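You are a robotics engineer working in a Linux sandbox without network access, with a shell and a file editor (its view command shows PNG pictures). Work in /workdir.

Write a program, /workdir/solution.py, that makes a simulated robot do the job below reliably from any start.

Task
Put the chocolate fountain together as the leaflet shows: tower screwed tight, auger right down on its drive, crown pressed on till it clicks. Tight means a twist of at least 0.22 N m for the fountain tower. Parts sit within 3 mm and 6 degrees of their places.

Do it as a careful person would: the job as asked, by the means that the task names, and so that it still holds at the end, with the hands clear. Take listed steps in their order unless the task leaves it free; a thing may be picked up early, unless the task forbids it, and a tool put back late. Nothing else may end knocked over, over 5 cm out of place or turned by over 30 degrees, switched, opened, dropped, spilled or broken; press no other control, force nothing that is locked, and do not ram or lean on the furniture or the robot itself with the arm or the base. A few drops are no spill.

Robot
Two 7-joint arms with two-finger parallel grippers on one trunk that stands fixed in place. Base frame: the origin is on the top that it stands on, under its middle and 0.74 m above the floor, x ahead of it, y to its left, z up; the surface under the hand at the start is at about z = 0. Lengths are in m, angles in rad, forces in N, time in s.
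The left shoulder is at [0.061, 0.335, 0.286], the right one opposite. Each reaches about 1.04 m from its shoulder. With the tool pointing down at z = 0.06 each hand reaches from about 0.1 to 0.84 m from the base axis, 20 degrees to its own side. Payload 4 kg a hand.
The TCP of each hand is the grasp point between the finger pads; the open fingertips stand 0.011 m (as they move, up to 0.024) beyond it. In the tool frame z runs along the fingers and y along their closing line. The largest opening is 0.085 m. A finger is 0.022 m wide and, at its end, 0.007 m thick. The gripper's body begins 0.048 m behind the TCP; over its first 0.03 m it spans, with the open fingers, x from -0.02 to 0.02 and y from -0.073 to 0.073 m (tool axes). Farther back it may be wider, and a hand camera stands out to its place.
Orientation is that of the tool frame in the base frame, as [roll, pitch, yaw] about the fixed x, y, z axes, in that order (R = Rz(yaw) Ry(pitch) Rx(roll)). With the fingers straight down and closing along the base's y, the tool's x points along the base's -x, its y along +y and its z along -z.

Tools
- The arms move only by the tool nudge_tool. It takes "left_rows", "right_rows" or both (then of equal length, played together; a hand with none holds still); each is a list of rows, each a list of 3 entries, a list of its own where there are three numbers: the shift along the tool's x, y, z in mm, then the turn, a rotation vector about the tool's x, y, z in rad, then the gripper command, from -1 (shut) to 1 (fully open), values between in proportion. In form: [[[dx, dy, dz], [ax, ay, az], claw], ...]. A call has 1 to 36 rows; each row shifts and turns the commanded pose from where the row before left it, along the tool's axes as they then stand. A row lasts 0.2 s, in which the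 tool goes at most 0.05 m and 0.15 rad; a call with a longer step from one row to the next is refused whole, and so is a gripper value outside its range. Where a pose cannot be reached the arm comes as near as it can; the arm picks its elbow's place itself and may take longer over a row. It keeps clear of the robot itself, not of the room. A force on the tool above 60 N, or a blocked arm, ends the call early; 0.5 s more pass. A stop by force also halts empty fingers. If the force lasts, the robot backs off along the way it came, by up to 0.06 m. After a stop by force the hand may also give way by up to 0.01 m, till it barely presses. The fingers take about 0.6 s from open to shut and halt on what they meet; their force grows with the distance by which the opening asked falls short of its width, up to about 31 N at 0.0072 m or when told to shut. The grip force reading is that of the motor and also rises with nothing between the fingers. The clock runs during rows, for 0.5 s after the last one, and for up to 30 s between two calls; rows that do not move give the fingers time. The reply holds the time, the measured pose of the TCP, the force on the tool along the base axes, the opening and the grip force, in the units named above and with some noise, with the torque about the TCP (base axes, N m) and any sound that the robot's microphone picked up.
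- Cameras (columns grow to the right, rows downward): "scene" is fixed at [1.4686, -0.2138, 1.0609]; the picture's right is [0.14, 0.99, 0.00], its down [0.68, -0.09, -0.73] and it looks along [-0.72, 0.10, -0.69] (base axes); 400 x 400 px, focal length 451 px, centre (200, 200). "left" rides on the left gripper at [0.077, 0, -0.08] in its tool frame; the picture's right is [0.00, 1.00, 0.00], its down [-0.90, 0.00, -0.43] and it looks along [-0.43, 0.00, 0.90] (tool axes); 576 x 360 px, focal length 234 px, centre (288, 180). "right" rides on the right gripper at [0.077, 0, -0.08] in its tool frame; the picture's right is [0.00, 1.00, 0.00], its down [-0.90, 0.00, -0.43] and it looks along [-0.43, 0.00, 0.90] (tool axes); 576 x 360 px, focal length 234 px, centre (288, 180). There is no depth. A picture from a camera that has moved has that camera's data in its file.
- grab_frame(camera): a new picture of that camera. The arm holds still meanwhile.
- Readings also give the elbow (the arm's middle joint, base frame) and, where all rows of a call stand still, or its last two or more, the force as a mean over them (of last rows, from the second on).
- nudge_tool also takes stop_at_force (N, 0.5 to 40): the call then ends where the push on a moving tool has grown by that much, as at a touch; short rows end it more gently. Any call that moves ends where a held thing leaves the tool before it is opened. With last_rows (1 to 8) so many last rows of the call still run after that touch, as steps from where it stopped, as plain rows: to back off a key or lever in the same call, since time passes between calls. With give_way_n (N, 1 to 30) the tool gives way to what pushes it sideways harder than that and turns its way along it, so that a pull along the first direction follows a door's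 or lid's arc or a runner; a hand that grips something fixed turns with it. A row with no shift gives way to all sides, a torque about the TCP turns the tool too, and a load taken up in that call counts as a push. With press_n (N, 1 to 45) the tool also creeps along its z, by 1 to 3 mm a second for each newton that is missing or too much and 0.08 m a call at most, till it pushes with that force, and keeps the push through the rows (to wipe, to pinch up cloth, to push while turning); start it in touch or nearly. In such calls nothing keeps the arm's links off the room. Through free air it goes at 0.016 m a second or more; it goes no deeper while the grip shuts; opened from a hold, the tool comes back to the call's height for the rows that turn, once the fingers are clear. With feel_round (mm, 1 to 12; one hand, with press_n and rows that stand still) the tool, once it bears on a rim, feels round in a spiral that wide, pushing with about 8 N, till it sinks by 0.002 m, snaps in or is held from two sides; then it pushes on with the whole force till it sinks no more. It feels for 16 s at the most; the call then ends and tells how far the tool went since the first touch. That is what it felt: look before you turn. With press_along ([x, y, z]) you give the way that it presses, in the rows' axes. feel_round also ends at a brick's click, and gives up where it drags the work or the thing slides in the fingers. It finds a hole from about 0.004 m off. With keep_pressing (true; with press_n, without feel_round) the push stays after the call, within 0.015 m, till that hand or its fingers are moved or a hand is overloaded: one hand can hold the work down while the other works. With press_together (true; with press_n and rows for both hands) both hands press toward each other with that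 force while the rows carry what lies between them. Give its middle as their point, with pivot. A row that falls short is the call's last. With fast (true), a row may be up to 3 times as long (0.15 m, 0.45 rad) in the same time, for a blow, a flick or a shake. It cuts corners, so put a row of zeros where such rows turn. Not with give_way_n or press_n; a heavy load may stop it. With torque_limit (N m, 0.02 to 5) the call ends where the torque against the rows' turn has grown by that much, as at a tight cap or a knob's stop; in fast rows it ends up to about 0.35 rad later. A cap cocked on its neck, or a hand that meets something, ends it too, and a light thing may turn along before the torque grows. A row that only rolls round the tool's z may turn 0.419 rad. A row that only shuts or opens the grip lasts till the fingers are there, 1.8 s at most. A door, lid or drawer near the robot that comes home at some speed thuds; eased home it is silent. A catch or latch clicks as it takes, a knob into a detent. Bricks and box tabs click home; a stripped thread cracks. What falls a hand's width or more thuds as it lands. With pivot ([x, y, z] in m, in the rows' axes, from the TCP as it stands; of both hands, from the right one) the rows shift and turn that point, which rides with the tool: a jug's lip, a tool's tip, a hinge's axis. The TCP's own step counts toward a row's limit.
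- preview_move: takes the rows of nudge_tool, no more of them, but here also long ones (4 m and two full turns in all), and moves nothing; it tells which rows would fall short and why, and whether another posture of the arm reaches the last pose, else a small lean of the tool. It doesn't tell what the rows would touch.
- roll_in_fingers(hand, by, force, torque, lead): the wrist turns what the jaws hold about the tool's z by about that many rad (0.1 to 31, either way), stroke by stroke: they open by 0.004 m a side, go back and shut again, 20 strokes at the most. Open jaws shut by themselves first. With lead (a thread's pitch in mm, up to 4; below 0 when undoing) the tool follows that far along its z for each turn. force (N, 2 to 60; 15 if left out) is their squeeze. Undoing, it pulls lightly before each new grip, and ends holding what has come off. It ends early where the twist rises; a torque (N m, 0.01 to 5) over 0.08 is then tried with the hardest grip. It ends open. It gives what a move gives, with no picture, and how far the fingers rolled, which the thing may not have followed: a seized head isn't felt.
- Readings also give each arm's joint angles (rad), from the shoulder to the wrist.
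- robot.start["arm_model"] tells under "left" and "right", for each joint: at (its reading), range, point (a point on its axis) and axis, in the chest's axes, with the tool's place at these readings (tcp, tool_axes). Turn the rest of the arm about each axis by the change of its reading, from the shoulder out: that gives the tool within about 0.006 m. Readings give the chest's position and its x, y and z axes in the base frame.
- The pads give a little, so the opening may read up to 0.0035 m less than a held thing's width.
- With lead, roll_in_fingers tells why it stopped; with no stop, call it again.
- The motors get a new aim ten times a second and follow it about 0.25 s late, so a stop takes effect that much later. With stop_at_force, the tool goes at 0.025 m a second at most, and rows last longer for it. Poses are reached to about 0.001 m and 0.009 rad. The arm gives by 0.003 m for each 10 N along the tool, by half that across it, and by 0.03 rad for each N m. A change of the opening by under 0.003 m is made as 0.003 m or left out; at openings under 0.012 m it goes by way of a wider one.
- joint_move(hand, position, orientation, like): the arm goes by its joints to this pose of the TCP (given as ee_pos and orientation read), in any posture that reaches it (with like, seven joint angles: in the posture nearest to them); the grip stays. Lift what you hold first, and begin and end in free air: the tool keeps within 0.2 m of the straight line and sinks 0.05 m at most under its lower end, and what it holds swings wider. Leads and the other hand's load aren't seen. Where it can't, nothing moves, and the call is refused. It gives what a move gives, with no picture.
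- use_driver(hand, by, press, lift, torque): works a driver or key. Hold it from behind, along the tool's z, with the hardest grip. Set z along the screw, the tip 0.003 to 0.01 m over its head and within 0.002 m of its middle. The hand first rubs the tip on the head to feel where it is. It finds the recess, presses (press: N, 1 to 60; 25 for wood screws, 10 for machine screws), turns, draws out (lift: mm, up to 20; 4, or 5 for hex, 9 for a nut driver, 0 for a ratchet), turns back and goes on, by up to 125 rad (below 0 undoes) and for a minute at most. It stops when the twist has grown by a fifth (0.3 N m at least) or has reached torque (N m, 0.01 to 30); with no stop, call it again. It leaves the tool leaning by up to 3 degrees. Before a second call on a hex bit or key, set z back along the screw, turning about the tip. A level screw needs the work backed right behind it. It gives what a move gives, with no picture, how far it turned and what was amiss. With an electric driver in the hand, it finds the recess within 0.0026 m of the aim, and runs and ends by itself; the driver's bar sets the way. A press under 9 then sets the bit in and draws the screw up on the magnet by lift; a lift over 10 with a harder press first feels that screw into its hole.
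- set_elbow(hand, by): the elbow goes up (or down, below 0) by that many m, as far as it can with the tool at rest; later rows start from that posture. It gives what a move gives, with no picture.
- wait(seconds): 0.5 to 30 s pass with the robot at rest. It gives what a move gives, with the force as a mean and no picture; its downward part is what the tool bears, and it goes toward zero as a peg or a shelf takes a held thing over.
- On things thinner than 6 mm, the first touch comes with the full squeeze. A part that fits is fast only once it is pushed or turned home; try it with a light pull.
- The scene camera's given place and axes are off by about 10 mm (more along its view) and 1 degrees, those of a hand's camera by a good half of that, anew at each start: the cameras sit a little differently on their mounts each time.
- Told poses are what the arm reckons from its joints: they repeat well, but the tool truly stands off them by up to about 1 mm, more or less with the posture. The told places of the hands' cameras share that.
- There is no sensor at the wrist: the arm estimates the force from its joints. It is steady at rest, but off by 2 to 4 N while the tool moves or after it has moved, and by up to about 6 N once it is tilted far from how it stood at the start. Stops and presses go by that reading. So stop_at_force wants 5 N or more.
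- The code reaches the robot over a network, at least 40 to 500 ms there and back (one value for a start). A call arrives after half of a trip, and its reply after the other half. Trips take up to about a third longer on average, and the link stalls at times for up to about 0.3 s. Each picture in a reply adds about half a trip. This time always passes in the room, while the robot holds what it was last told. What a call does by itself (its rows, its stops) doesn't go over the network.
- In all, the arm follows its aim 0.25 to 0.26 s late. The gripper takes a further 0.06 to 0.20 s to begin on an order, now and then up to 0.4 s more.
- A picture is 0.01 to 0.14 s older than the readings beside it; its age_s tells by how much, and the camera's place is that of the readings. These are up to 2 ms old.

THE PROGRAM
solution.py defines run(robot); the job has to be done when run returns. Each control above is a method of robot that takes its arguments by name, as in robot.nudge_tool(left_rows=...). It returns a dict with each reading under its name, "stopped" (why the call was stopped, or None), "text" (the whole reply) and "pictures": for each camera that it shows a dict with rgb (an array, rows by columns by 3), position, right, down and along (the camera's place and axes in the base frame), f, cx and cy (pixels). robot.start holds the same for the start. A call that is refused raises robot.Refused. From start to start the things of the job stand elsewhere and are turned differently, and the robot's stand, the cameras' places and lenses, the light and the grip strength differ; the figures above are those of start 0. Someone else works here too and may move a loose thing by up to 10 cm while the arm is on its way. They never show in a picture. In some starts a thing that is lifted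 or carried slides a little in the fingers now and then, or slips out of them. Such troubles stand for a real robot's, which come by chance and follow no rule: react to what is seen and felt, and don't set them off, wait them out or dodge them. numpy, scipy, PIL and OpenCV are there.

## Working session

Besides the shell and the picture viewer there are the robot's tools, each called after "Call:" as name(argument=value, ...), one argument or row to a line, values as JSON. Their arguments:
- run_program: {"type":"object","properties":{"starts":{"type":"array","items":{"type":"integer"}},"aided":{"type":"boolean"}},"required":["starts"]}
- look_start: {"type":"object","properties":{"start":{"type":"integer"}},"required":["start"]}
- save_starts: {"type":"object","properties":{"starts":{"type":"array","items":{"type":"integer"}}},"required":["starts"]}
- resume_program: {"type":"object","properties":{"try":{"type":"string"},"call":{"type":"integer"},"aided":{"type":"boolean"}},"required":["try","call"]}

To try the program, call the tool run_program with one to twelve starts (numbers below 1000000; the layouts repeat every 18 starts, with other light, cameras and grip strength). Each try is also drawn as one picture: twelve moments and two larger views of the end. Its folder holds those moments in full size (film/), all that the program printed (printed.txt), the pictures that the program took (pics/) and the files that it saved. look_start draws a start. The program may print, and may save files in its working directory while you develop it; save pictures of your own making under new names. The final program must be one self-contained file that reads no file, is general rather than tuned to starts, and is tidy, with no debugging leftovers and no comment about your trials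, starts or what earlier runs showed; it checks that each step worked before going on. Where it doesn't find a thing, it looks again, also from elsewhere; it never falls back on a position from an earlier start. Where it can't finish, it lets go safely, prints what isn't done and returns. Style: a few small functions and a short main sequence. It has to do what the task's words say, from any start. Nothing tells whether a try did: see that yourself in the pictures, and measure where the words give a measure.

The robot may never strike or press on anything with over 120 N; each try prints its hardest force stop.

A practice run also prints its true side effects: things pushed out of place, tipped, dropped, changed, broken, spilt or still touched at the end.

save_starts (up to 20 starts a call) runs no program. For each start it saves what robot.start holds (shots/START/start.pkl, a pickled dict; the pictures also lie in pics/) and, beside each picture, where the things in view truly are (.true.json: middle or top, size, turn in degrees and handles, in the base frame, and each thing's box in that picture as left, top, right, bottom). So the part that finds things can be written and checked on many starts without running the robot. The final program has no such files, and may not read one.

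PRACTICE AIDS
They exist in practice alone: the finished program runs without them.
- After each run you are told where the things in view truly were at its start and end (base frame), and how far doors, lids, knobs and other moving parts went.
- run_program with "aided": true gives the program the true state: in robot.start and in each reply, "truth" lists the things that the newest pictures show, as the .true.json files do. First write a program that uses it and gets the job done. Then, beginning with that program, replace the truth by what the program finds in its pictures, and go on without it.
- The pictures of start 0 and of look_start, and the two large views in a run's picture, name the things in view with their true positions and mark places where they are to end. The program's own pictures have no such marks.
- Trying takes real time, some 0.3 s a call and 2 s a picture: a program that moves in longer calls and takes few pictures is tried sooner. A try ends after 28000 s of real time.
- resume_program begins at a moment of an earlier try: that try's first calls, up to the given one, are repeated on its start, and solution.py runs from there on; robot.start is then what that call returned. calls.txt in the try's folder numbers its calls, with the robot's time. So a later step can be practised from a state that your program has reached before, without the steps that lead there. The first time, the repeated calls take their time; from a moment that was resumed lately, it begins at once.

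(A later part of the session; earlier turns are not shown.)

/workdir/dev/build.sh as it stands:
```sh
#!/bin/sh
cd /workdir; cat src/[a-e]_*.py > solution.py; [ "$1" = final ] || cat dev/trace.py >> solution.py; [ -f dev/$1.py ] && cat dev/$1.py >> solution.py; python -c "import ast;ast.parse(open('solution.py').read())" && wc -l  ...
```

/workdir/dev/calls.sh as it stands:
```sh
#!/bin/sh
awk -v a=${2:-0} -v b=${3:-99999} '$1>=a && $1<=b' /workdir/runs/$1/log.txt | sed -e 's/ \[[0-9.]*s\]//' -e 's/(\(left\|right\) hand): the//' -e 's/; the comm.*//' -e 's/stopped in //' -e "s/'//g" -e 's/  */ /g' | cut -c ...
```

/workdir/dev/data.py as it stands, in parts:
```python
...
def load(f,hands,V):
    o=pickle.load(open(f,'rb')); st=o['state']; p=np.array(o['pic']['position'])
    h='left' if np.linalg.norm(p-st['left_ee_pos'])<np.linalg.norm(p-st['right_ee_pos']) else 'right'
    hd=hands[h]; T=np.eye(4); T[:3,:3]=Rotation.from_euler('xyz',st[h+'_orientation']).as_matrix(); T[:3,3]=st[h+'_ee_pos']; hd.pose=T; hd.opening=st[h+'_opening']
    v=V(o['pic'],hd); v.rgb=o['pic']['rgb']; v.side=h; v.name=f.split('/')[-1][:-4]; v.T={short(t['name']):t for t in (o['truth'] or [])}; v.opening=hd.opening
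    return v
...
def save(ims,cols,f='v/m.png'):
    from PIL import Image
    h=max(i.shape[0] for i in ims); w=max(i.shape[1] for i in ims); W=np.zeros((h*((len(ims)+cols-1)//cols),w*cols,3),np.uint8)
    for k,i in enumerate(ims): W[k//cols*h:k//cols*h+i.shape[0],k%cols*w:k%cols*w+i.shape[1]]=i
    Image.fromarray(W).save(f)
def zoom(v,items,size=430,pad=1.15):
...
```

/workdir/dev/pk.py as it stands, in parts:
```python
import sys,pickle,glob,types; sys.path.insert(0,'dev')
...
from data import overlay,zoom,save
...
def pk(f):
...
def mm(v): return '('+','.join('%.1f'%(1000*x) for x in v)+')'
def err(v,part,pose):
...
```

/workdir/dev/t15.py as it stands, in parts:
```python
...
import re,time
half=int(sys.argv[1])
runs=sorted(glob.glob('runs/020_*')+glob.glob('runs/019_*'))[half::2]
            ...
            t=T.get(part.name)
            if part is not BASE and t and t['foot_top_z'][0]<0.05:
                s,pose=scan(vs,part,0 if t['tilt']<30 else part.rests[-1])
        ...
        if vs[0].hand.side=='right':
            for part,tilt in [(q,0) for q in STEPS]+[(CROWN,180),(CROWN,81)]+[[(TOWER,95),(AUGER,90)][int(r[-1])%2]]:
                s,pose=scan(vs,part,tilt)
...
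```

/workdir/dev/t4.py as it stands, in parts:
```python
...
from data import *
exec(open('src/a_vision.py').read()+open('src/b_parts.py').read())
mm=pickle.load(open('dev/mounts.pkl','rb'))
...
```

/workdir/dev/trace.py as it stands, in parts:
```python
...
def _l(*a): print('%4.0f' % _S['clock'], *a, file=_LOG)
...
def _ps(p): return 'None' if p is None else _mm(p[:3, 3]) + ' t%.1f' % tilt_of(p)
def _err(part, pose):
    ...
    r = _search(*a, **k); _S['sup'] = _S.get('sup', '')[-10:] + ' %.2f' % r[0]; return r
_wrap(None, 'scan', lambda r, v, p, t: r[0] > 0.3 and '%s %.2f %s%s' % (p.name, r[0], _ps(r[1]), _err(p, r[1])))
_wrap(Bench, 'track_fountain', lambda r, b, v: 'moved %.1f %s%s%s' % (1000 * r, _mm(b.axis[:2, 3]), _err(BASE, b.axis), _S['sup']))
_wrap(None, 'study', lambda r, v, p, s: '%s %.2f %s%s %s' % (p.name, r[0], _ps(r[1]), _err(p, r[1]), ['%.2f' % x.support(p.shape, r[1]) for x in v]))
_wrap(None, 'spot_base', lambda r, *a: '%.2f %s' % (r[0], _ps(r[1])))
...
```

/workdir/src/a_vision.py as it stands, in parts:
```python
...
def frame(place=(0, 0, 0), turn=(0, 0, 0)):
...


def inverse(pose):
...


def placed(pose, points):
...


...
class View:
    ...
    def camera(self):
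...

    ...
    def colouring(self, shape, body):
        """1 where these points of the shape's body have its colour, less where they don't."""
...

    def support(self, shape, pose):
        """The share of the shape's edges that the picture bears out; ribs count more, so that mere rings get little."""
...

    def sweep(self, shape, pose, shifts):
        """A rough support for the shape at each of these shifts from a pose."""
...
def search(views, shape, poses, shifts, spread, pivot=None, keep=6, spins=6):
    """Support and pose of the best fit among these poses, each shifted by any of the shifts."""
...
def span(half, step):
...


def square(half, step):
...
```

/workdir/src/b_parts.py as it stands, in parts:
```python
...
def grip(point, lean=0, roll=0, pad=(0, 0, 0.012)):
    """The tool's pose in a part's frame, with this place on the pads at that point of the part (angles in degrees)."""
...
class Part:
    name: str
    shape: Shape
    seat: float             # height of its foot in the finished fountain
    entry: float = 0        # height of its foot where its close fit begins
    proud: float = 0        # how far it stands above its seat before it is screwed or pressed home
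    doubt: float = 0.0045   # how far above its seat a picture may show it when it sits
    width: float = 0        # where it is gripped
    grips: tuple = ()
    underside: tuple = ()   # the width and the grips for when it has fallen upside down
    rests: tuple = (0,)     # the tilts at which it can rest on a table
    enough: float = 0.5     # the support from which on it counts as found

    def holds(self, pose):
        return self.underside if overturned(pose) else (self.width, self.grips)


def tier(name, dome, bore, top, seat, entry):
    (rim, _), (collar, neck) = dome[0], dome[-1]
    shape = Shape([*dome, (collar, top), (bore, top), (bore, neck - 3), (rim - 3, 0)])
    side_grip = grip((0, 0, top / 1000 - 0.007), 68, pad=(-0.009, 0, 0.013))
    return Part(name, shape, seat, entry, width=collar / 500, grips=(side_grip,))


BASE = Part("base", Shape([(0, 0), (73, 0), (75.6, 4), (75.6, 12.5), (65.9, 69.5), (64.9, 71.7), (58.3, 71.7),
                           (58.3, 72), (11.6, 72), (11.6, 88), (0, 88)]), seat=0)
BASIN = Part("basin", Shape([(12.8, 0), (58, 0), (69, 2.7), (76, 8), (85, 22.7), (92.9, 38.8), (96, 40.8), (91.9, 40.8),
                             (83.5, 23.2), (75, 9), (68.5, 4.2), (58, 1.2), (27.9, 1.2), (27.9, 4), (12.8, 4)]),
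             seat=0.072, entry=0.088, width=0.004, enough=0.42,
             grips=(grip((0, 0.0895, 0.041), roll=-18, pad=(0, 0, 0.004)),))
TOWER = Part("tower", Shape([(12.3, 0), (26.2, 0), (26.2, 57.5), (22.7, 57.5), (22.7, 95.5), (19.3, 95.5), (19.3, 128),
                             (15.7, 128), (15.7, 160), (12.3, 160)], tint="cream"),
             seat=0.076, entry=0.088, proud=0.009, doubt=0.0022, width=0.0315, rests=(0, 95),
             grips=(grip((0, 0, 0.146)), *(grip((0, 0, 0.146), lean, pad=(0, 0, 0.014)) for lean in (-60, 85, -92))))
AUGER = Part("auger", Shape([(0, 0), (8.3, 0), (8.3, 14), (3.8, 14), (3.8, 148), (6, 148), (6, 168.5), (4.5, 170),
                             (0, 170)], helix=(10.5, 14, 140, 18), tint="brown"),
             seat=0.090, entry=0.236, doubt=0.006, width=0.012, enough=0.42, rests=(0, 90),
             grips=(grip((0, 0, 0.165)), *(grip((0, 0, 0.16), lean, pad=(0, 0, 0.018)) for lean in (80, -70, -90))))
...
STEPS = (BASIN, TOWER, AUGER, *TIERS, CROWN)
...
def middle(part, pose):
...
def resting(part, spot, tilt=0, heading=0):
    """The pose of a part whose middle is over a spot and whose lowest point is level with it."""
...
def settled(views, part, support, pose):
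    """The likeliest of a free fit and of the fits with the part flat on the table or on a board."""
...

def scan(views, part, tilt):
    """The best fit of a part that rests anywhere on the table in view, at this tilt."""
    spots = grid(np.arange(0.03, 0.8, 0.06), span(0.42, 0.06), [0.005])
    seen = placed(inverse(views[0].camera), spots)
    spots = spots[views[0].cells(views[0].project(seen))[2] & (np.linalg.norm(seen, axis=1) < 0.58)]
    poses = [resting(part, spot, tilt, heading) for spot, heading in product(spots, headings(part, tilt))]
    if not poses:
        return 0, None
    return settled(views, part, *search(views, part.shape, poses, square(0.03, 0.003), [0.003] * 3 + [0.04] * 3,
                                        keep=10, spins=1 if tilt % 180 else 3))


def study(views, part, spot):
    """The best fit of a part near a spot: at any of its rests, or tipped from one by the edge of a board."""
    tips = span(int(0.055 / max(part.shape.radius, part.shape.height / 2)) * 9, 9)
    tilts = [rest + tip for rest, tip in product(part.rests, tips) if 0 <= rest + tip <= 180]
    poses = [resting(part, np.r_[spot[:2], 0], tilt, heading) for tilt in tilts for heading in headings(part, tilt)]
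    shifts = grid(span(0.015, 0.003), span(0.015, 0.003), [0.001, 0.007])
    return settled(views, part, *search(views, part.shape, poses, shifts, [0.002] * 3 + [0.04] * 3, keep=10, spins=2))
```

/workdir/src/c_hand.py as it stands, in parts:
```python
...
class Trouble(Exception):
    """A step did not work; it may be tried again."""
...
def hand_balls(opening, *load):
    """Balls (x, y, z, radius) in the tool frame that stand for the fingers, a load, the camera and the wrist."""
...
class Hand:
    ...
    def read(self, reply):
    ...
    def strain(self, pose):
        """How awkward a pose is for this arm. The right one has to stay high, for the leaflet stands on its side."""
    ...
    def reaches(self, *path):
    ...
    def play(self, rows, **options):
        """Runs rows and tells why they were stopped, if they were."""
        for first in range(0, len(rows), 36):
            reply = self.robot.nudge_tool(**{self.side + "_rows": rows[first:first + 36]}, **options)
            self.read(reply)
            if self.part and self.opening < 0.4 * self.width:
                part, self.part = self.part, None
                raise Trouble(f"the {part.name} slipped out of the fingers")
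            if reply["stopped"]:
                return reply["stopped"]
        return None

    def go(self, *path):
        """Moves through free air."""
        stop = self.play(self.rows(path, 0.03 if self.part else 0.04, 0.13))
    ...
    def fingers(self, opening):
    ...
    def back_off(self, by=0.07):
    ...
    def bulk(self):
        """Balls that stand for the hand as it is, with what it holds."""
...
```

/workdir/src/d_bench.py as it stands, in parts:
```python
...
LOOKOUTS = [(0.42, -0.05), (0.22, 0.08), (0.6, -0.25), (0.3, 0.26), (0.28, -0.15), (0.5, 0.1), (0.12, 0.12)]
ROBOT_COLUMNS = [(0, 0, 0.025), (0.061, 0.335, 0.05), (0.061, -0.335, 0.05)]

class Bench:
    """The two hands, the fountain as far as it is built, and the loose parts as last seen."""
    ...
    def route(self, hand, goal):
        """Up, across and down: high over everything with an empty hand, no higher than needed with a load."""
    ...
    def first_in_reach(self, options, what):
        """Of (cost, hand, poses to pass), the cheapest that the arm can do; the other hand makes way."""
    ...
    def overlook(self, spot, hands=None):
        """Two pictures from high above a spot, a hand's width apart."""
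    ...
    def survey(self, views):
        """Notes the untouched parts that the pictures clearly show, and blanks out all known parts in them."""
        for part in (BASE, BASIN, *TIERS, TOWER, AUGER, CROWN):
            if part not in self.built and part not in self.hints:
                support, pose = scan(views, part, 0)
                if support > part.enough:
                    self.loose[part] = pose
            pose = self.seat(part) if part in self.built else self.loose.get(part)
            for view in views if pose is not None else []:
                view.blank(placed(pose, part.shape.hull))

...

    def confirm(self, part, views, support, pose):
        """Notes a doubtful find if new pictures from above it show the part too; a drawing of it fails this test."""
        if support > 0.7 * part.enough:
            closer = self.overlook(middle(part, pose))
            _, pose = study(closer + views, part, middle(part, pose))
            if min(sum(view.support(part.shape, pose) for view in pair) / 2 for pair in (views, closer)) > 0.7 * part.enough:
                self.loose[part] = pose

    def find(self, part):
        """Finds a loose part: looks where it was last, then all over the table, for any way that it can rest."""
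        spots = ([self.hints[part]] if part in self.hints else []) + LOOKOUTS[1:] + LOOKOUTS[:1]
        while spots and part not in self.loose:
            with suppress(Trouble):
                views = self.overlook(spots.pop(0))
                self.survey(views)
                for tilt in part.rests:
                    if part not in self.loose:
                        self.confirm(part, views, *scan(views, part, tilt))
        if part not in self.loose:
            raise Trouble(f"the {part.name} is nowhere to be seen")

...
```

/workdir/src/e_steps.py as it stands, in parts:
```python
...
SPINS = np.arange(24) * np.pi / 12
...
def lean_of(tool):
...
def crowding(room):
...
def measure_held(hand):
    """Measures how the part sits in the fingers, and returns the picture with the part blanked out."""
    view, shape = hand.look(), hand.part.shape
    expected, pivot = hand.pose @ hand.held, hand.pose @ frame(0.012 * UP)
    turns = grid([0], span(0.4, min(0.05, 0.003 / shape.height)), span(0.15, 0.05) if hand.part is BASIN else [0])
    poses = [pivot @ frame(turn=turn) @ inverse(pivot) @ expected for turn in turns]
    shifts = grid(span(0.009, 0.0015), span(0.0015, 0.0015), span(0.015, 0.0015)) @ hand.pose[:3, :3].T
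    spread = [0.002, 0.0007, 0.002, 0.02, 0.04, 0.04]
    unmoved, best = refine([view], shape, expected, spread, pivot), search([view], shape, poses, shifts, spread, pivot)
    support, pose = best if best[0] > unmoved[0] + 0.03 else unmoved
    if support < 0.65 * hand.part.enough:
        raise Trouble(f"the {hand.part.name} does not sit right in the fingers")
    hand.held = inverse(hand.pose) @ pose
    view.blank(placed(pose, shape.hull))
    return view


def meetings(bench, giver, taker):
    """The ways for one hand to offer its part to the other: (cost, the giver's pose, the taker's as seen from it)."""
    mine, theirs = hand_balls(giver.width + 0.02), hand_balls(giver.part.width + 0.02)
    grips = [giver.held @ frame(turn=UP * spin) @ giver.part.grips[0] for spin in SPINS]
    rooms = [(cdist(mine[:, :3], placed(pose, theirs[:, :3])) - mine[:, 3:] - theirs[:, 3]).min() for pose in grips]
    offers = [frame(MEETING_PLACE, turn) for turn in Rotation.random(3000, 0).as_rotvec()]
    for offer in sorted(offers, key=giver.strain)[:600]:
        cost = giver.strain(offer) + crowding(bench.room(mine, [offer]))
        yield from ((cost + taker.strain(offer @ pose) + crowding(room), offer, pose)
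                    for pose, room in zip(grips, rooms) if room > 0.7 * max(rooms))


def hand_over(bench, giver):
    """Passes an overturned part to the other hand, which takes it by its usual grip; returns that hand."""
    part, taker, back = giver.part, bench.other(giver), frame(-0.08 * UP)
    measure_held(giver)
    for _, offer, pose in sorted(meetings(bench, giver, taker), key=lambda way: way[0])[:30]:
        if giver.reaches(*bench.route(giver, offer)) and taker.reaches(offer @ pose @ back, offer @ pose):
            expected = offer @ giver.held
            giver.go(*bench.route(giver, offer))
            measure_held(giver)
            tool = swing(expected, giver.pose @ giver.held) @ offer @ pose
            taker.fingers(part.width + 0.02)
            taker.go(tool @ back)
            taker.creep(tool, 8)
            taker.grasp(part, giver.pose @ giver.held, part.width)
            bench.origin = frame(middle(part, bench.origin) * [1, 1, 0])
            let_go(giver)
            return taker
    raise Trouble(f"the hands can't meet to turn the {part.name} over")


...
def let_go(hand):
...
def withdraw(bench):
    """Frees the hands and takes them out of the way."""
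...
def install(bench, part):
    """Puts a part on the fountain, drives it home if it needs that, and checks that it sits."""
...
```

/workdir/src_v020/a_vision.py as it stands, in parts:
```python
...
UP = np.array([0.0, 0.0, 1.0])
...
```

```bash
cd /workdir && cat > dev/t16.py <<'EOF'
exec(open('dev/pk.py').read())
import re,time
ims=[]
for r,part,key in (('020_start112',TOWER,'scan tower'),('017_start4',TOWER,'scan tower'),('020_start111',AUGER,'scan auger'),('019_start9',AUGER,'scan auger')):
    looks=[];pairs=[]
    for l in open('runs/%s/log.txt'%r):
        m=re.search(r'look (p\d+)',l)
        if m: looks.append(m.group(1))
        if key in l and re.search(r' t9\d',l) and 'tt9' in l: pairs.append((looks[-1],looks[-2]))
    for p in pairs:
        vs=[pk('runs/%s/%s.pkl'%(r,n)) for n in p]; t=time.time()
        s,pose=study(vs,part,np.array(vs[0].T[part.name]['centre']))
        print(r,p,mm(vs[0].camera[:3,3]),'%.2f'%s,'ans',['%.2f'%v.sweep(part.shape,pose,np.zeros((1,3)))[0] for v in vs],'col',['%.2f'%v.colouring(part.shape,placed(inverse(v.camera)@pose,part.shape.body)) for v in vs],err(vs[0],part,pose),'%.0fs'%(time.time()-t),flush=True)
        if part is TOWER: ims.append(zoom(vs[0],[(part.shape,pose)],320,1.1))
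save(ims,4)
EOF
python dev/t16.py
```

```text
020_start112 ('p162', 'p160') (374.6,232.3,398.5) 0.37 ans ['0.24', '0.27'] col ['0.62', '0.66'] (-0.8,-0.9,0.1) t95.0/95 1s
020_start112 ('p170', 'p168') (337.3,-100.5,396.4) 0.33 ans ['0.21', '0.26'] col ['0.53', '0.62'] (-0.4,-0.5,0.1) t95.0/95 1s
020_start112 ('p178', 'p176') (568.7,59.3,399.1) 0.36 ans ['0.16', '0.36'] col ['1.00', '0.83'] (-1.2,-0.2,0.1) t95.0/95 1s
020_start112 ('p192', 'p190') (478.4,-2.9,396.4) 0.44 ans ['0.30', '0.31'] col ['0.72', '0.82'] (-0.6,-0.5,0.1) t95.0/95 1s
017_start4 ('p113', 'p111') (373.1,235.6,394.4) 0.40 ans ['0.27', '0.32'] col ['0.64', '0.66'] (-2.1,-1.0,0.1) t95.0/95 1s
017_start4 ('p121', 'p119') (339.8,-100.4,402.8) 0.33 ans ['0.20', '0.26'] col ['0.55', '0.62'] (-0.6,-1.3,0.1) t95.0/95 1s
017_start4 ('p129', 'p127') (567.4,62.8,394.8) 0.40 ans ['0.31', '0.29'] col ['1.00', '0.74'] (-2.8,0.0,0.1) t95.0/95 1s
017_start4 ('p143', 'p141') (481.7,-2.9,402.6) 0.42 ans ['0.30', '0.30'] col ['0.75', '0.90'] (-0.7,-1.9,0.1) t95.0/95 1s
020_start111 ('p187', 'p185') (356.1,57.7,392.5) 0.45 ans ['0.30', '0.25'] col ['1.00', '1.00'] (-0.5,0.0,-0.5) t90.0/90 1s
020_start111 ('p195', 'p193') (255.1,18.1,392.0) 0.56 ans ['0.32', '0.34'] col ['1.00', '1.00'] (0.8,-0.3,-0.5) t90.0/90 1s
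019_start9 ('p171', 'p169') (131.5,43.9,400.1) 0.50 ans ['0.36', '0.21'] col ['1.00', '1.00'] (-2.3,3.4,-5.5) t90.0/96 1s
```

View /workdir/v/m.png

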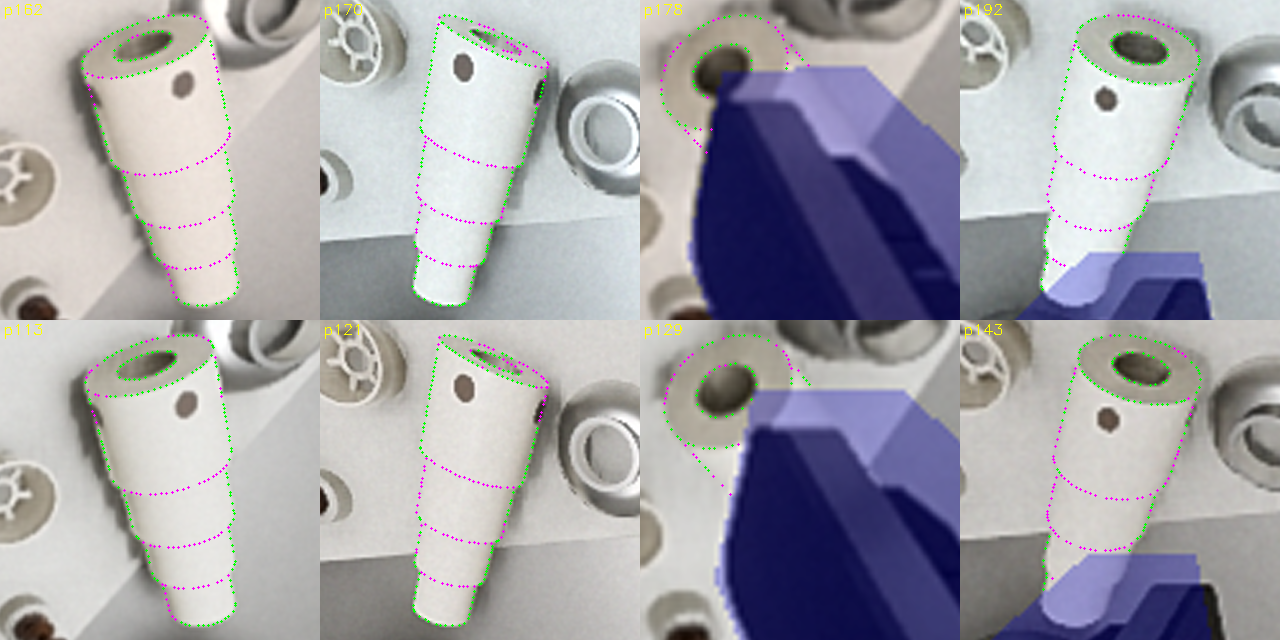

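```bash
cd /workdir && sed -i 's/^half=int(sys.argv\[1\])/half=int(sys.argv[1]); TOWER.shape.tint=CROWN.shape.tint=None/; s/for part,tilt in \[(q,0) for q in STEPS\]+/for part,tilt in [(TOWER,0),(CROWN,0)]+/; s/\[\[(TOWER,95),(AUGER,90)\]\[int(r\[-1\])%2\]\]/[(TOWER,95)]*(k==1)/; s/if part is not BASE and t and/if part in (TOWER,CROWN) and t and/; s/if vs\[0\].hand.side==.right.:/if k<2:/' dev/t15.py && export OMP_NUM_THREADS=1 OPENBLAS_NUM_THREADS=1; (python dev/t15.py 0 > v/t15_0.txt 2>&1 &) ; timeout 570 python dev/t15.py 1 > v/t15_1.txt 2>&1; cat > dev/t15s.py <<'EOF'
import collections,numpy as np,glob
D=collections.defaultdict(list)
for l in [l for f in glob.glob('/workdir/v/t15_*.txt') for l in open(f)]:
    w=l.split()
    if len(w)<8: continue
    D[(w[2],w[4],int(w[3]) if int(w[3])>30 else 0)].append([float(x) for x in w[5:8]])
for k in sorted(D):
    a=np.array(D[k]); f=lambda x:'%.2f/%.2f/%.2f'%(x.min(),np.median(x),x.max())
    print(k,len(a),'sup',f(a[:,0]),'ans',f(a[:,1]),'sup-off',f(a[:,0]-a[:,2]))
EOF
python dev/t15s.py; cat v/t15_*.txt | grep " F " | sort -k7 -r | head -14
```

```text
('auger', 'F', 90) 1 sup 0.28/0.28/0.28 ans 0.07/0.07/0.07 sup-off 0.06/0.06/0.06
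('auger', 'T', 0) 2 sup 0.38/0.42/0.46 ans 0.28/0.31/0.33 sup-off 0.25/0.30/0.35
('basin', 'T', 0) 1 sup 0.73/0.73/0.73 ans 0.40/0.40/0.40 sup-off 0.37/0.37/0.37
('crown', 'F', 0) 16 sup 0.25/0.34/0.40 ans 0.13/0.20/0.22 sup-off 0.04/0.07/0.11
('crown', 'F', 81) 33 sup 0.37/0.48/0.59 ans 0.18/0.32/0.37 sup-off 0.12/0.25/0.46
('crown', 'F', 180) 16 sup 0.27/0.35/0.43 ans 0.15/0.20/0.27 sup-off 0.02/0.06/0.12
('crown', 'T', 0) 24 sup 0.46/0.58/0.66 ans 0.37/0.41/0.45 sup-off 0.19/0.28/0.36
('large', 'F', 0) 1 sup 0.31/0.31/0.31 ans 0.15/0.15/0.15 sup-off 0.03/0.03/0.03
('large', 'T', 0) 3 sup 0.63/0.73/0.76 ans 0.42/0.45/0.47 sup-off 0.31/0.42/0.44
('medium', 'F', 0) 1 sup 0.30/0.30/0.30 ans 0.13/0.13/0.13 sup-off 0.05/0.05/0.05
('medium', 'T', 0) 2 sup 0.25/0.40/0.55 ans 0.20/0.30/0.40 sup-off 0.07/0.16/0.24
('small', 'F', 0) 1 sup 0.43/0.43/0.43 ans 0.20/0.20/0.20 sup-off 0.09/0.09/0.09
('small', 'T', 0) 2 sup 0.59/0.60/0.61 ans 0.41/0.42/0.43 sup-off 0.24/0.27/0.30
('tower', 'F', 95) 15 sup 0.25/0.34/0.40 ans 0.13/0.18/0.22 sup-off 0.08/0.11/0.16
('tower', 'T', 0) 17 sup 0.62/0.69/0.76 ans 0.40/0.43/0.51 sup-off 0.32/0.39/0.44
('tower', 'T', 95) 1 sup 0.43/0.43/0.43 ans 0.34/0.34/0.34 sup-off 0.24/0.24/0.24grep: (standard input): binary file matches
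```

```bash
cd /workdir && sleep 45; pgrep -f t15.py; cat v/t15_*.txt | tr -d '\000' | grep -a "crown 81 F" | sort -k7 -r | head -24 | cut -c1-80
```

```text
5944
020_start110 p070 crown 81 F 0.56 0.37 0.37 (426.5,-458.6,30.4)
020_start111 p061 crown 81 F 0.46 0.37 0.12 (99.0,77.5,30.4)
020_start108 p061 crown 81 F 0.48 0.37 0.12 (101.8,73.9,30.4)
020_start124 p062 crown 81 F 0.49 0.36 0.16 (111.0,96.0,30.4)
019_start11 p063 crown 81 F 0.48 0.36 0.12 (261.6,8.3,25.6)
020_start116 p061 crown 81 F 0.39 0.35 0.13 (104.2,99.1,30.4)
019_start14 p072 crown 81 F 0.59 0.34 0.21 (347.9,84.5,30.4)
019_start6 p061 crown 81 F 0.54 0.34 0.16 (398.4,78.7,28.9)
020_start113 p061 crown 81 F 0.47 0.34 0.14 (258.9,-54.2,22.4)
019_start12 p063 crown 81 F 0.44 0.34 0.14 (105.5,99.1,30.4)
019_start9 p061 crown 81 F 0.47 0.34 0.14 (104.2,101.0,30.4)
020_start115 p071 crown 81 F 0.53 0.33 0.33 (462.8,-413.5,30.4)
019_start9 p070 crown 81 F 0.53 0.33 0.31 (463.5,-403.0,30.4)
020_start116 p070 crown 81 F 0.52 0.33 0.31 (454.9,-440.4,30.4)
020_start118 p072 crown 81 F 0.51 0.33 0.28 (443.0,-318.2,26.8)
020_start118 p063 crown 81 F 0.48 0.33 0.14 (160.1,110.0,28.1)
020_start108 p070 crown 81 F 0.52 0.32 0.35 (502.3,-432.1,30.4)
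020_start113 p070 crown 81 F 0.53 0.32 0.34 (487.6,-424.8,30.4)
020_start112 p070 crown 81 F 0.55 0.32 0.32 (436.4,-402.4,30.4)
019_start11 p072 crown 81 F 0.56 0.32 0.10 (637.1,-143.0,30.4)
019_start17 p070 crown 81 F 0.55 0.31 0.32 (463.0,-424.8,30.4)
019_start12 p072 crown 81 F 0.53 0.31 0.31 (517.7,-377.5,30.4)
019_start6 p070 crown 81 F 0.51 0.29 0.33 (481.6,-439.3,30.4)
019_start14 p063 crown 81 F 0.51 0.28 0.24 (14.3,374.5,28.0)
```

```bash
cd /workdir && pkill -f t15.py; cat > dev/sub.py <<'EOF'
def sub(f,*pairs):
    s=open(f).read()
    for a,b in pairs:
        assert s.count(a)==1,(f,a,s.count(a))
        s=s.replace(a,b)
    open(f,'w').write(s)
EOF
python - <<'EOF'
exec(open('dev/sub.py').read())
sub('src/b_parts.py',
('(12.3, 160)], tint="cream"),','(12.3, 160)]),'),
('''def scan(views, part, tilt):
    """The best fit of a part that rests anywhere on the table in view, at this tilt."""
''','''def clarity(views, part, pose):
    """How much better than by chance the pictures' edges fit a part at a pose."""
    return 0 if pose is None else np.mean([view.sweep(part.shape, pose, np.zeros((1, 3))) for view in views])


def scan(views, part, tilt):
    """The best pose for a part that rests at this tilt anywhere on the table in view; a fallen one has to be near."""
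'''),
('(np.linalg.norm(seen, axis=1) < 0.58)]','(np.linalg.norm(seen, axis=1) < (0.5 if tilt else 0.58))]'),
('''        return 0, None
    return settled(views, part, *search(views, part.shape, poses, square(0.03, 0.003), [0.003] * 3 + [0.04] * 3,
                                        keep=10, spins=1 if tilt % 180 else 3))
''','''        return None
    return settled(views, part, *search(views, part.shape, poses, square(0.03, 0.003), [0.003] * 3 + [0.04] * 3,
                                        keep=10, spins=1 if tilt % 180 else 3))[1]
'''),
('"""The best fit of a part near a spot:','"""The best pose for a part near a spot:'),
('''    return settled(views, part, *search(views, part.shape, poses, shifts, [0.002] * 3 + [0.04] * 3, keep=10, spins=2))
''','''    found = search(views, part.shape, poses, shifts, [0.002] * 3 + [0.04] * 3, keep=10, spins=2)
    return settled(views, part, *found)[1]
'''),
('''    enough: float = 0.5     # the support from which on it counts as found''','''    enough: float = 0.5     # the support that a fair picture of it gives'''))
sub('src/d_bench.py',
('''                support, pose = scan(views, part, 0)
                if support > part.enough:
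''','''                pose = scan(views, part, 0)
                if clarity(views, part, pose) > CLEAR:
'''),
('''    def confirm(self, part, views, support, pose):
        """Notes a doubtful find if new pictures from above it show the part too; a drawing of it fails this test."""
        if support > 0.7 * part.enough:
            closer = self.overlook(middle(part, pose))
            _, pose = study(closer + views, part, middle(part, pose))
            if min(sum(view.support(part.shape, pose) for view in pair) / 2 for pair in (views, closer)) > 0.7 * part.enough:
                self.loose[part] = pose
''','''    def confirm(self, part, views, pose):
        """Notes a doubtful find if new pictures from above it show the part too."""
        if clarity(views, part, pose) > FAINT:
            closer = self.overlook(middle(part, pose))
            pose = study(closer + views, part, middle(part, pose))
            if clarity(closer, part, pose) > LIKELY and clarity(views, part, pose) > FAINT:
                self.loose[part] = pose
'''),
('''        spots = ([self.hints[part]] if part in self.hints else []) + LOOKOUTS[1:] + LOOKOUTS[:1]
''','''        spots = LOOKOUTS[1:] + LOOKOUTS[:1]
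        if part in self.hints:
            spots = sorted([self.hints[part], *spots], key=lambda spot: np.linalg.norm(spot - self.hints[part]))
'''),
('*scan(views, part, tilt))','scan(views, part, tilt))'),
('''ROBOT_COLUMNS =''','''FAINT, LIKELY, CLEAR = 0.2, 0.26, 0.3       # grades of clarity
ROBOT_COLUMNS ='''))
sub('dev/trace.py',
("lambda r, v, p, t: r[0] > 0.3 and '%s %.2f %s%s' % (p.name, r[0], _ps(r[1]), _err(p, r[1]))","lambda r, v, p, t: clarity(v, p, r) > 0.17 and '%s %.2f %s%s' % (p.name, clarity(v, p, r), _ps(r), _err(p, r))"),
("'%s %.2f %s%s %s' % (p.name, r[0], _ps(r[1]), _err(p, r[1]), ['%.2f' % x.support(p.shape, r[1]) for x in v])","'%s %s%s %s' % (p.name, _ps(r), _err(p, r), ['%.2f' % clarity([x], p, r) for x in v])"))
EOF
cat > dev/mkresume.py <<'EOF'
# mkresume.py RUN PKL_LEFT PKL_RIGHT nbuilt hintx hinty : writes dev/resume.py, which starts from a saved state
import sys,pickle,glob,numpy as np
run,n=sys.argv[1],int(sys.argv[2]); M={}
for f in sorted(glob.glob('runs/%s/p*.pkl'%run)):
    o=pickle.load(open(f,'rb')); M[o['side']]=o['mount'].round(6).tolist(); base=o['T']['base']['centre']
hint='bench.hints[STEPS[%d]] = np.array([%s, %s])'%(n,*sys.argv[3:5]) if len(sys.argv)>3 else 'pass'
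open('dev/resume.py','w').write('''
def _run(robot):
    bench = Bench(robot)
    for hand in bench.hands:
        hand.mount = np.array(%r[hand.side]); hand.fingers(0.04)
    bench.axis, bench.built = frame([%r, %r, 0]), [BASE, *STEPS[:%d]]
    %s
    withdraw(bench)
    try:
        for part in STEPS[%d:]: install(bench, part)
    except Trouble as e: print('STOP', e)
    withdraw(bench)
'''%(M,base[0],base[1],n,hint,n))
EOF
python dev/mkresume.py 020_start113 6 0.3516 -0.036 && dev/build.sh resume && grep -n "^ *27[0-3]" runs/020_start113/calls.txt | cut -c1-120
```

```text
1277 solution.py
270:270 529.9 s nudge_tool
271:271 530.0 s preview_move
272:272 533.9 s nudge_tool
273:273 535.1 s nudge_tool
```

Call:
resume_program(
  try="020_start113",
  call=272,
  aided=true,
)

```text
start 113: the program ran to its end; ended at 663 s after 65 calls; force stops 0; side effects: none; picture: runs/021_start113/film.png
truly, at the start (base frame, m): chocolate fountain base middle [0.444, -0.088, 0.051], turned 143.0 degrees; fountain basin middle [0.67, -0.283, 0.029], turned -117.0 degrees; fountain auger middle [0.117, 0.117, 0.093], turned 135.0 degrees; large fountain tier middle [0.389, 0.132, 0.027], turned -175.0 degrees; medium fountain tier middle [0.236, 0.3, 0.021], turned -58.0 degrees; small fountain tier middle [0.258, -0.011, 0.023], turned 135.0 degrees; fountain tower middle [0.18, 0.06, 0.088], turned 135.0 degrees; fountain crown middle [0.206, 0.125, 0.023], turned 135.0 degrees; fountain parts board middle [0.251, 0.103, 0.011], turned 135.0 degrees
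truly, at the end (base frame, m): chocolate fountain base middle [0.444, -0.088, 0.051], turned 143.0 degrees; fountain basin middle [0.444, -0.087, 0.093], turned -108.0 degrees; fountain auger middle [0.444, -0.088, 0.175], turned 131.0 degrees; large fountain tier middle [0.444, -0.087, 0.131], turned -165.0 degrees; medium fountain tier middle [0.443, -0.087, 0.17], turned -43.0 degrees; small fountain tier middle [0.444, -0.087, 0.205], turned 149.0 degrees; fountain tower middle [0.444, -0.088, 0.156], turned 101.0 degrees; fountain crown middle [0.444, -0.088, 0.241], turned 53.0 degrees; fountain leaflet middle [0.446, -0.491, 0.133], turned 137.0 degrees
```

```bash
cd /workdir; dev/calls.sh 021_start113 0 9999 170 | grep -v "look p"
```

```text
 535 #1 r 1 (351.6,-36.2,318.5) op40.0 q1=0.3 q7=-0.2 el0.69 
 536 #2 l 1 (440.2,460.1,419.5) op40.4 q1=-0.3 q7=0.0 el0.70 
 537 #3 r 3 (351.1,-36.5,419.7) op40.0 q1=0.3 q7=-0.2 el0.69 
 540 #4 joint_move right [-0.333, 0.211, 0.0, 1.255, 0.0, 1.674, 0.014] 
 544 #6 r 17 (350.0,49.1,320.6) op40.0 q1=0.6 q7=-0.3 el0.66 
 545 #7 r 1 (350.0,49.0,320.6) op85.2 q1=0.6 q7=-0.3 el0.67 
 547 #9 r 3 (351.8,-36.5,319.7) op85.2 q1=0.4 q7=-0.1 el0.69 
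 547 scan crown 0.30 (385.3,28.8,-0.4) t8.7 ERR(0.2,1.8,-7.5) tt162
 552 #11 r 3 (351.9,-36.3,420.0) op85.2 q1=0.4 q7=-0.1 el0.69 
 555 #12 joint_move right [-0.346, 0.211, -0.014, 1.257, 0.003, 1.672, 0.01] 
 560 #14 l 17 (387.3,-55.1,320.8) op40.4 q1=0.6 q7=-0.3 el0.65 
 561 #15 l 1 (387.2,-54.0,320.7) op84.8 q1=0.6 q7=-0.3 el0.65 
 562 #17 l 3 (384.1,30.7,320.7) op84.8 q1=0.4 q7=-0.1 el0.68 
 562 study crown (388.0,26.9,35.3) t162.1 ERR(0.7,1.0,-1.0) tt162 [0.34, 0.22, 0.33, 0.45]
 562 choose_grip crown left lean 35 x-head -66
 571 #20 l 1 (383.9,30.7,320.4) op66.0 q1=0.4 q7=-0.1 el0.68 
 573 #21 l 7 (384.0,48.0,320.3) op66.0 q1=-0.5 q7=1.1 el0.70 
 581 #22 l 36 (380.3,49.2,142.5) op66.0 g0 q1=-0.3 q7=1.2 el0.64 F[1.0, 1.2, 3.6] Tz0.22 {stop_at_force: 15} 
 584 #23 l 12 (379.2,49.0,83.4) op66.0 g0 q1=-0.3 q7=1.3 el0.59 F[1.6, -0.4, 3.4] Tz0.06 {stop_at_force: 15} 
 584 close_look (388.0,26.6,37.6) t162.3 ERR(0.7,0.7,1.3) tt162 0.69 0.36 0.36
 587 #25 l 1 (383.2,47.7,85.6) op66.0 g0 q1=-0.2 q7=1.3 el0.59 F[0.3, 0.0, 1.2] Tz0.16 {stop_at_force: 15} 
 587 close_look (388.2,26.4,37.9) t162.4 ERR(0.8,0.4,1.6) tt162 0.69 0.39 0.38
 591 #27 l 11 (384.2,37.0,34.5) op66.0 g0 q1=-0.2 q7=1.3 el0.53 F[1.2, 5.0, 3.9] Tz0.00 {stop_at_force: 8} 
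 593 #28 l 1 (384.3,37.0,34.3) op46.4 q1=-0.2 q7=1.3 el0.53 
 594 #29 l 2 (384.4,37.3,64.0) op46.4 q1=-0.2 q7=1.2 el0.56 rel[0, 0, 15] t164 z30 
 594 measure_held (11.8,-0.2,3.1) ax(-75.8,-2.4,65.2) ERR(0.8,0.6,1.7) tt164 0.39 0.38 0.74
 604 #33 l 33 (450.0,149.3,380.5) op46.0 q1=-0.6 q7=-0.7 el0.63 rel[-2, 0, 14] t47 z347 
 604 measure_held (10.8,0.0,3.6) ax(-78.1,-1.0,62.5) ERR(-0.0,1.5,-1.3) tt47 0.38 0.74 0.73
 606 #35 r 1 (439.6,-459.9,419.5) op67.2 q1=-0.3 q7=0.0 el0.70 rel[-178, -567, 38] t47 z347 
 610 #36 r 14 (428.5,66.0,449.9) op67.2 q1=0.2 q7=-0.3 el0.70 
 614 #37 r 17 (444.1,120.7,393.8) op67.2 g0 q1=0.3 q7=-0.3 el0.69 F[-1.3, -0.8, -1.4] Tz0.07 {stop_at_force: 8} 
 616 #38 r 1 (444.0,120.5,394.3) op48.0 q1=0.3 q7=-0.3 el0.69 
 617 #39 l 1 (450.0,149.1,380.3) op64.4 q1=-0.6 q7=-0.7 el0.63 rel[-2, 0, 15] t47 z347 
 618 #40 l 2 (459.8,217.9,389.4) op64.4 q1=-0.7 q7=-0.8 el0.62 
 619 #41 l 1 (459.5,217.8,420.2) op64.4 q1=-0.7 q7=-0.9 el0.63 
 619 REFUSED joint_move it found no way there; nothing moved
 622 #42 l 14 (440.0,460.3,420.4) op64.4 q1=-0.6 q7=-0.1 el0.69 
 625 MOVED crown [0.448, 0.134, 0.38] [0.39, 0.001, 0.299] t 0
 625 #44 r 11 (389.5,0.4,318.9) op46.8 q1=0.6 q7=-0.6 el0.67 
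 625 measure_held (0.2,-0.3,34.6) ax(-0.4,0.1,-100.0) ERR(0.6,-0.3,0.3) tt0 0.74 0.73 0.77
 625 track_fountain moved 1.5 (443.9,-86.5) ERR(-0.1,1.5,-0.5) tt0 0.73 0.77 0.78
 629 MOVED crown [0.389, 0.001, 0.299] [0.444, -0.086, 0.296] t 0
 629 #46 r 6 (444.2,-86.6,315.7) op46.8 q1=0.4 q7=-0.4 el0.68 
 629 measure_held (0.1,-0.0,34.9) ax(-0.4,0.3,-100.0) ERR(0.2,0.4,0.8) tt0 0.77 0.78 0.76
 631 MOVED crown [0.444, -0.087, 0.295] [0.444, -0.087, 0.29] t 0
 631 #48 r 1 (444.0,-86.9,309.4) op46.8 q1=0.4 q7=-0.4 el0.68 
 633 MOVED crown [0.444, -0.087, 0.29] [0.444, -0.086, 0.269] t 0
 633 #49 r 5 (444.0,-86.0,288.8) op46.8 g25 q1=0.4 q7=-0.4 el0.68 F[-1.8, -0.1, 0.6] Tz0.09 {stop_at_force: 6} 
 635 MOVED crown [0.444, -0.086, 0.269] [0.444, -0.087, 0.242] t 0
 635 #50 r 6 (444.0,-87.2,261.9) op46.8 g25 q1=0.4 q7=-0.4 el0.67 F[-2.3, -4.0, 2.8] Tz-0.02 {stop_at_force: 6} 
 635 lower True (444.1,-87.4,227.0) t0.2
 636 #51 r 1 (444.4,-86.0,260.7) op64.8 q1=0.4 q7=-0.4 el0.67 
 637 #52 r 2 (443.6,-86.6,331.7) op64.8 q1=0.4 q7=-0.4 el0.68 
 637 track_fountain moved 0.6 (444.2,-87.0) ERR(0.2,1.0,-0.5) tt0 0.78 0.76 0.65
 637 on_fountain crown (444.3,-87.1,227.4) t0.0 ERR(0.3,-0.1,0.4) tt0 0.65 0.59 0.59
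 644 #55 r 5 (445.4,-86.5,334.4) op64.8 q1=0.4 q7=-0.1 el0.68 
 646 #56 r 1 (445.4,-86.6,334.9) op38.8 q1=0.4 q7=-0.1 el0.68 
 646 track_fountain moved 0.3 (444.4,-86.8) ERR(0.4,1.2,-0.5) tt0 0.59 0.59 0.63
 649 #58 r 10 (444.3,-87.2,285.3) op38.8 g0 q1=0.3 q7=-0.1 el0.68 F[-0.5, -1.0, 3.1] Tz0.03 {stop_at_force: 7} 
 650 #59 r 3 (444.0,-86.8,280.0) op38.8 g0 q1=0.4 q7=-0.1 el0.67 F[-1.6, -0.9, 1.8] Tz0.12 {stop_at_force: 5} STOP row 3 force on the tool changed by as much as was asked
 652 #60 r 6 (443.7,-86.7,278.8) op39.2 g2 q1=0.4 q7=-0.1 el0.68 F[-3.1, -2.0, 10.5] Tz0.05 {press_n: 10} snap
 653 #61 r 2 (443.4,-87.6,324.8) op38.8 q1=0.4 q7=-0.1 el0.68 
 653 track_fountain moved 0.3 (444.4,-86.5) ERR(0.4,1.5,-0.5) tt0 0.59 0.63 0.63
 653 on_fountain crown (444.3,-87.2,226.7) t0.0 ERR(0.3,0.8,0.7) tt0 0.63 0.60 0.61
 653 install crown DONE [0.226, 0.256]
 660 #63 r 3 (443.7,-86.9,418.9) op38.8 q1=0.4 q7=-0.1 el0.68 
 663 #64 joint_move right [-0.284, 0.209, 0.065, 1.257, -0.01, 1.672, 0.026] 
```

View /workdir/runs/021_start113/film.png

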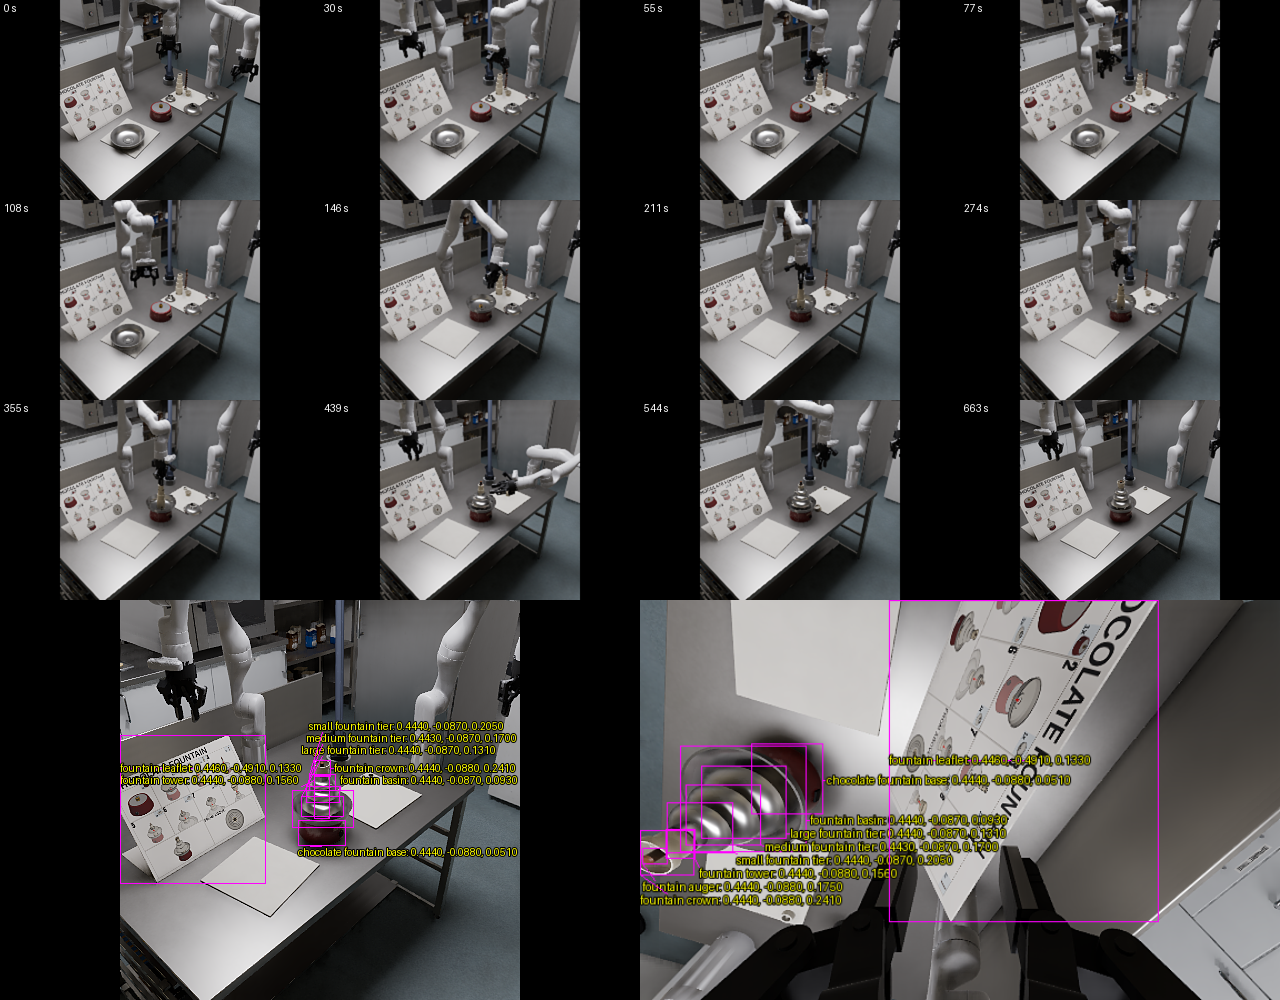

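```bash
cd /workdir && python - <<'EOF'
exec(open('dev/sub.py').read())
sub('src/b_parts.py',
('''    return Part(name, shape, seat, entry, width=collar / 500, grips=(side_grip,))
''','''    rim_grip = grip((0, rim / 1000 - 0.0015, 0), 180, roll=-33, pad=(0, 0, 0.015))
    return Part(name, shape, seat, entry, width=collar / 500, grips=(side_grip,), underside=(0.004, [rim_grip]),
                rests=(0, 180))
'''))
sub('src/e_steps.py',
('span(0.15, 0.05) if hand.part is BASIN else [0])','span(0.15, 0.05) if hand.width < 0.01 else [0])'),
('''    for offer in sorted(offers, key=giver.strain)[:600]:
        cost = giver.strain(offer) + crowding(bench.room(mine, [offer]))
        yield from ((cost + taker.strain(offer @ pose) + crowding(room), offer, pose)
                    for pose, room in zip(grips, rooms) if room > 0.7 * max(rooms))
''','''    ways = [(giver.strain(offer) + taker.strain(offer @ pose) + crowding(room), offer, offer @ pose)
            for offer in sorted(offers, key=giver.strain)[:600]
            for pose, room in zip(grips, rooms) if room > min(0.03, 0.7 * max(rooms))]
    return [(offer, tool) for _, offer, tool in sorted(ways, key=lambda way: way[0])[:30]
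            if min(bench.room(giver.bulk(), [offer]), bench.room(theirs, [tool, tool @ frame(-0.08 * UP)])) > 0.02]
'''),
('''    """The ways for one hand to offer its part to the other: (cost, the giver's pose, the taker's as seen from it)."""''',
 '''    """The poses in which one hand can offer its part and the other can take it, best first."""'''),
('''    for _, offer, pose in sorted(meetings(bench, giver, taker), key=lambda way: way[0])[:30]:
        if giver.reaches(*bench.route(giver, offer)) and taker.reaches(offer @ pose @ back, offer @ pose):
''','''    for offer, tool in meetings(bench, giver, taker):
        if giver.reaches(*bench.route(giver, offer)) and taker.reaches(tool @ back, tool):
'''),
('''giver.pose @ giver.held) @ offer @ pose
''','''giver.pose @ giver.held) @ tool
'''),
('''            let_go(giver)
            return taker
''','''            let_go(giver)
            giver.back_off()
            return taker
'''))
EOF
cat > dev/drops.py <<'EOF'
# dev: drops parts on purpose. spec = (x, y, z of the part's middle, tilt, heading)
_carry = carry
def carry(bench, hand, part):
    specs = _DROPS.get(part.name)
    if not specs: return _carry(bench, hand, part)
    x, y, z, tilt, heading = specs.pop(0); opts = []
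    for spin in SPINS:
        for dh in (0, 0.8, -0.8, 1.6, -1.6):
            p = resting(part, np.array([x, y, z]), tilt, np.radians(heading) + dh) @ frame(turn=UP * spin); tool = p @ inverse(hand.held); b = hand_balls(0.085)
            if (placed(tool, b[:, :3])[:, 2] - b[:, 3]).min() > 0.012 and bench.room(b, [tool]) > 0.005 and lean_of(tool) < 95: opts.append((hand.strain(tool) + abs(dh), hand, [tool]))
    _, (tool,) = bench.first_in_reach(opts, 'drop')
    hand.go(*bench.route(hand, tool))
    hand.part = None; hand.claw = 1.0; hand.spin(0); hand.spin(0); _S['held'] = None
    _l('DROPPED', part.name, x, y, z, tilt); hand.back_off(0.03); raise Trouble('dropped on purpose')
_install = install
def install(bench, part):
    for k in range(3):
        n = len(_DROPS.get(part.name, []))
        try: return _install(bench, part)
        except Trouble:
            if n == len(_DROPS.get(part.name, [])): raise
EOF
python dev/mkresume.py 020_start113 6 0.3516 -0.036; cat dev/drops.py >> dev/resume.py; cat >> dev/resume.py <<'EOF'
_DROPS = {'crown': [(0.22, 0.12, 0.15, 0, 0), (0.25, 0.1, 0.28, 3, 0), (0.3, 0.03, 0.28, 6, 90), (0.25, 0.12, 0.03, 65, 0), (0.45, 0.15, 0.03, 65, 120)]}
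EOF
dev/build.sh resume
```

```text
1303 solution.py
```

Call:
resume_program(
  try="020_start113",
  call=272,
  aided=true,
)

```text
start 113: the program ran to its end; ended at 992 s after 200 calls; force stops 0; side effects: none; picture: runs/022_start113/film.png
truly, at the start (base frame, m): chocolate fountain base middle [0.444, -0.088, 0.051], turned 143.0 degrees; fountain basin middle [0.67, -0.283, 0.029], turned -117.0 degrees; fountain auger middle [0.117, 0.117, 0.093], turned 135.0 degrees; large fountain tier middle [0.389, 0.132, 0.027], turned -175.0 degrees; medium fountain tier middle [0.236, 0.3, 0.021], turned -58.0 degrees; small fountain tier middle [0.258, -0.011, 0.023], turned 135.0 degrees; fountain tower middle [0.18, 0.06, 0.088], turned 135.0 degrees; fountain crown middle [0.206, 0.125, 0.023], turned 135.0 degrees; fountain parts board middle [0.251, 0.103, 0.011], turned 135.0 degrees
truly, at the end (base frame, m): chocolate fountain base middle [0.444, -0.088, 0.051], turned 143.0 degrees; fountain basin middle [0.444, -0.087, 0.093], turned -108.0 degrees; fountain auger middle [0.444, -0.088, 0.175], turned 131.0 degrees; large fountain tier middle [0.444, -0.087, 0.131], turned -165.0 degrees; medium fountain tier middle [0.443, -0.087, 0.17], turned -43.0 degrees; small fountain tier middle [0.444, -0.087, 0.205], turned 149.0 degrees; fountain tower middle [0.444, -0.088, 0.156], turned 101.0 degrees; fountain crown middle [0.444, -0.088, 0.241], turned 132.0 degrees; fountain leaflet middle [0.446, -0.491, 0.133], turned 137.0 degrees
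dropped on purpose
dropped on purpose
dropped on purpose
dropped on purpose
dropped on purpose
```

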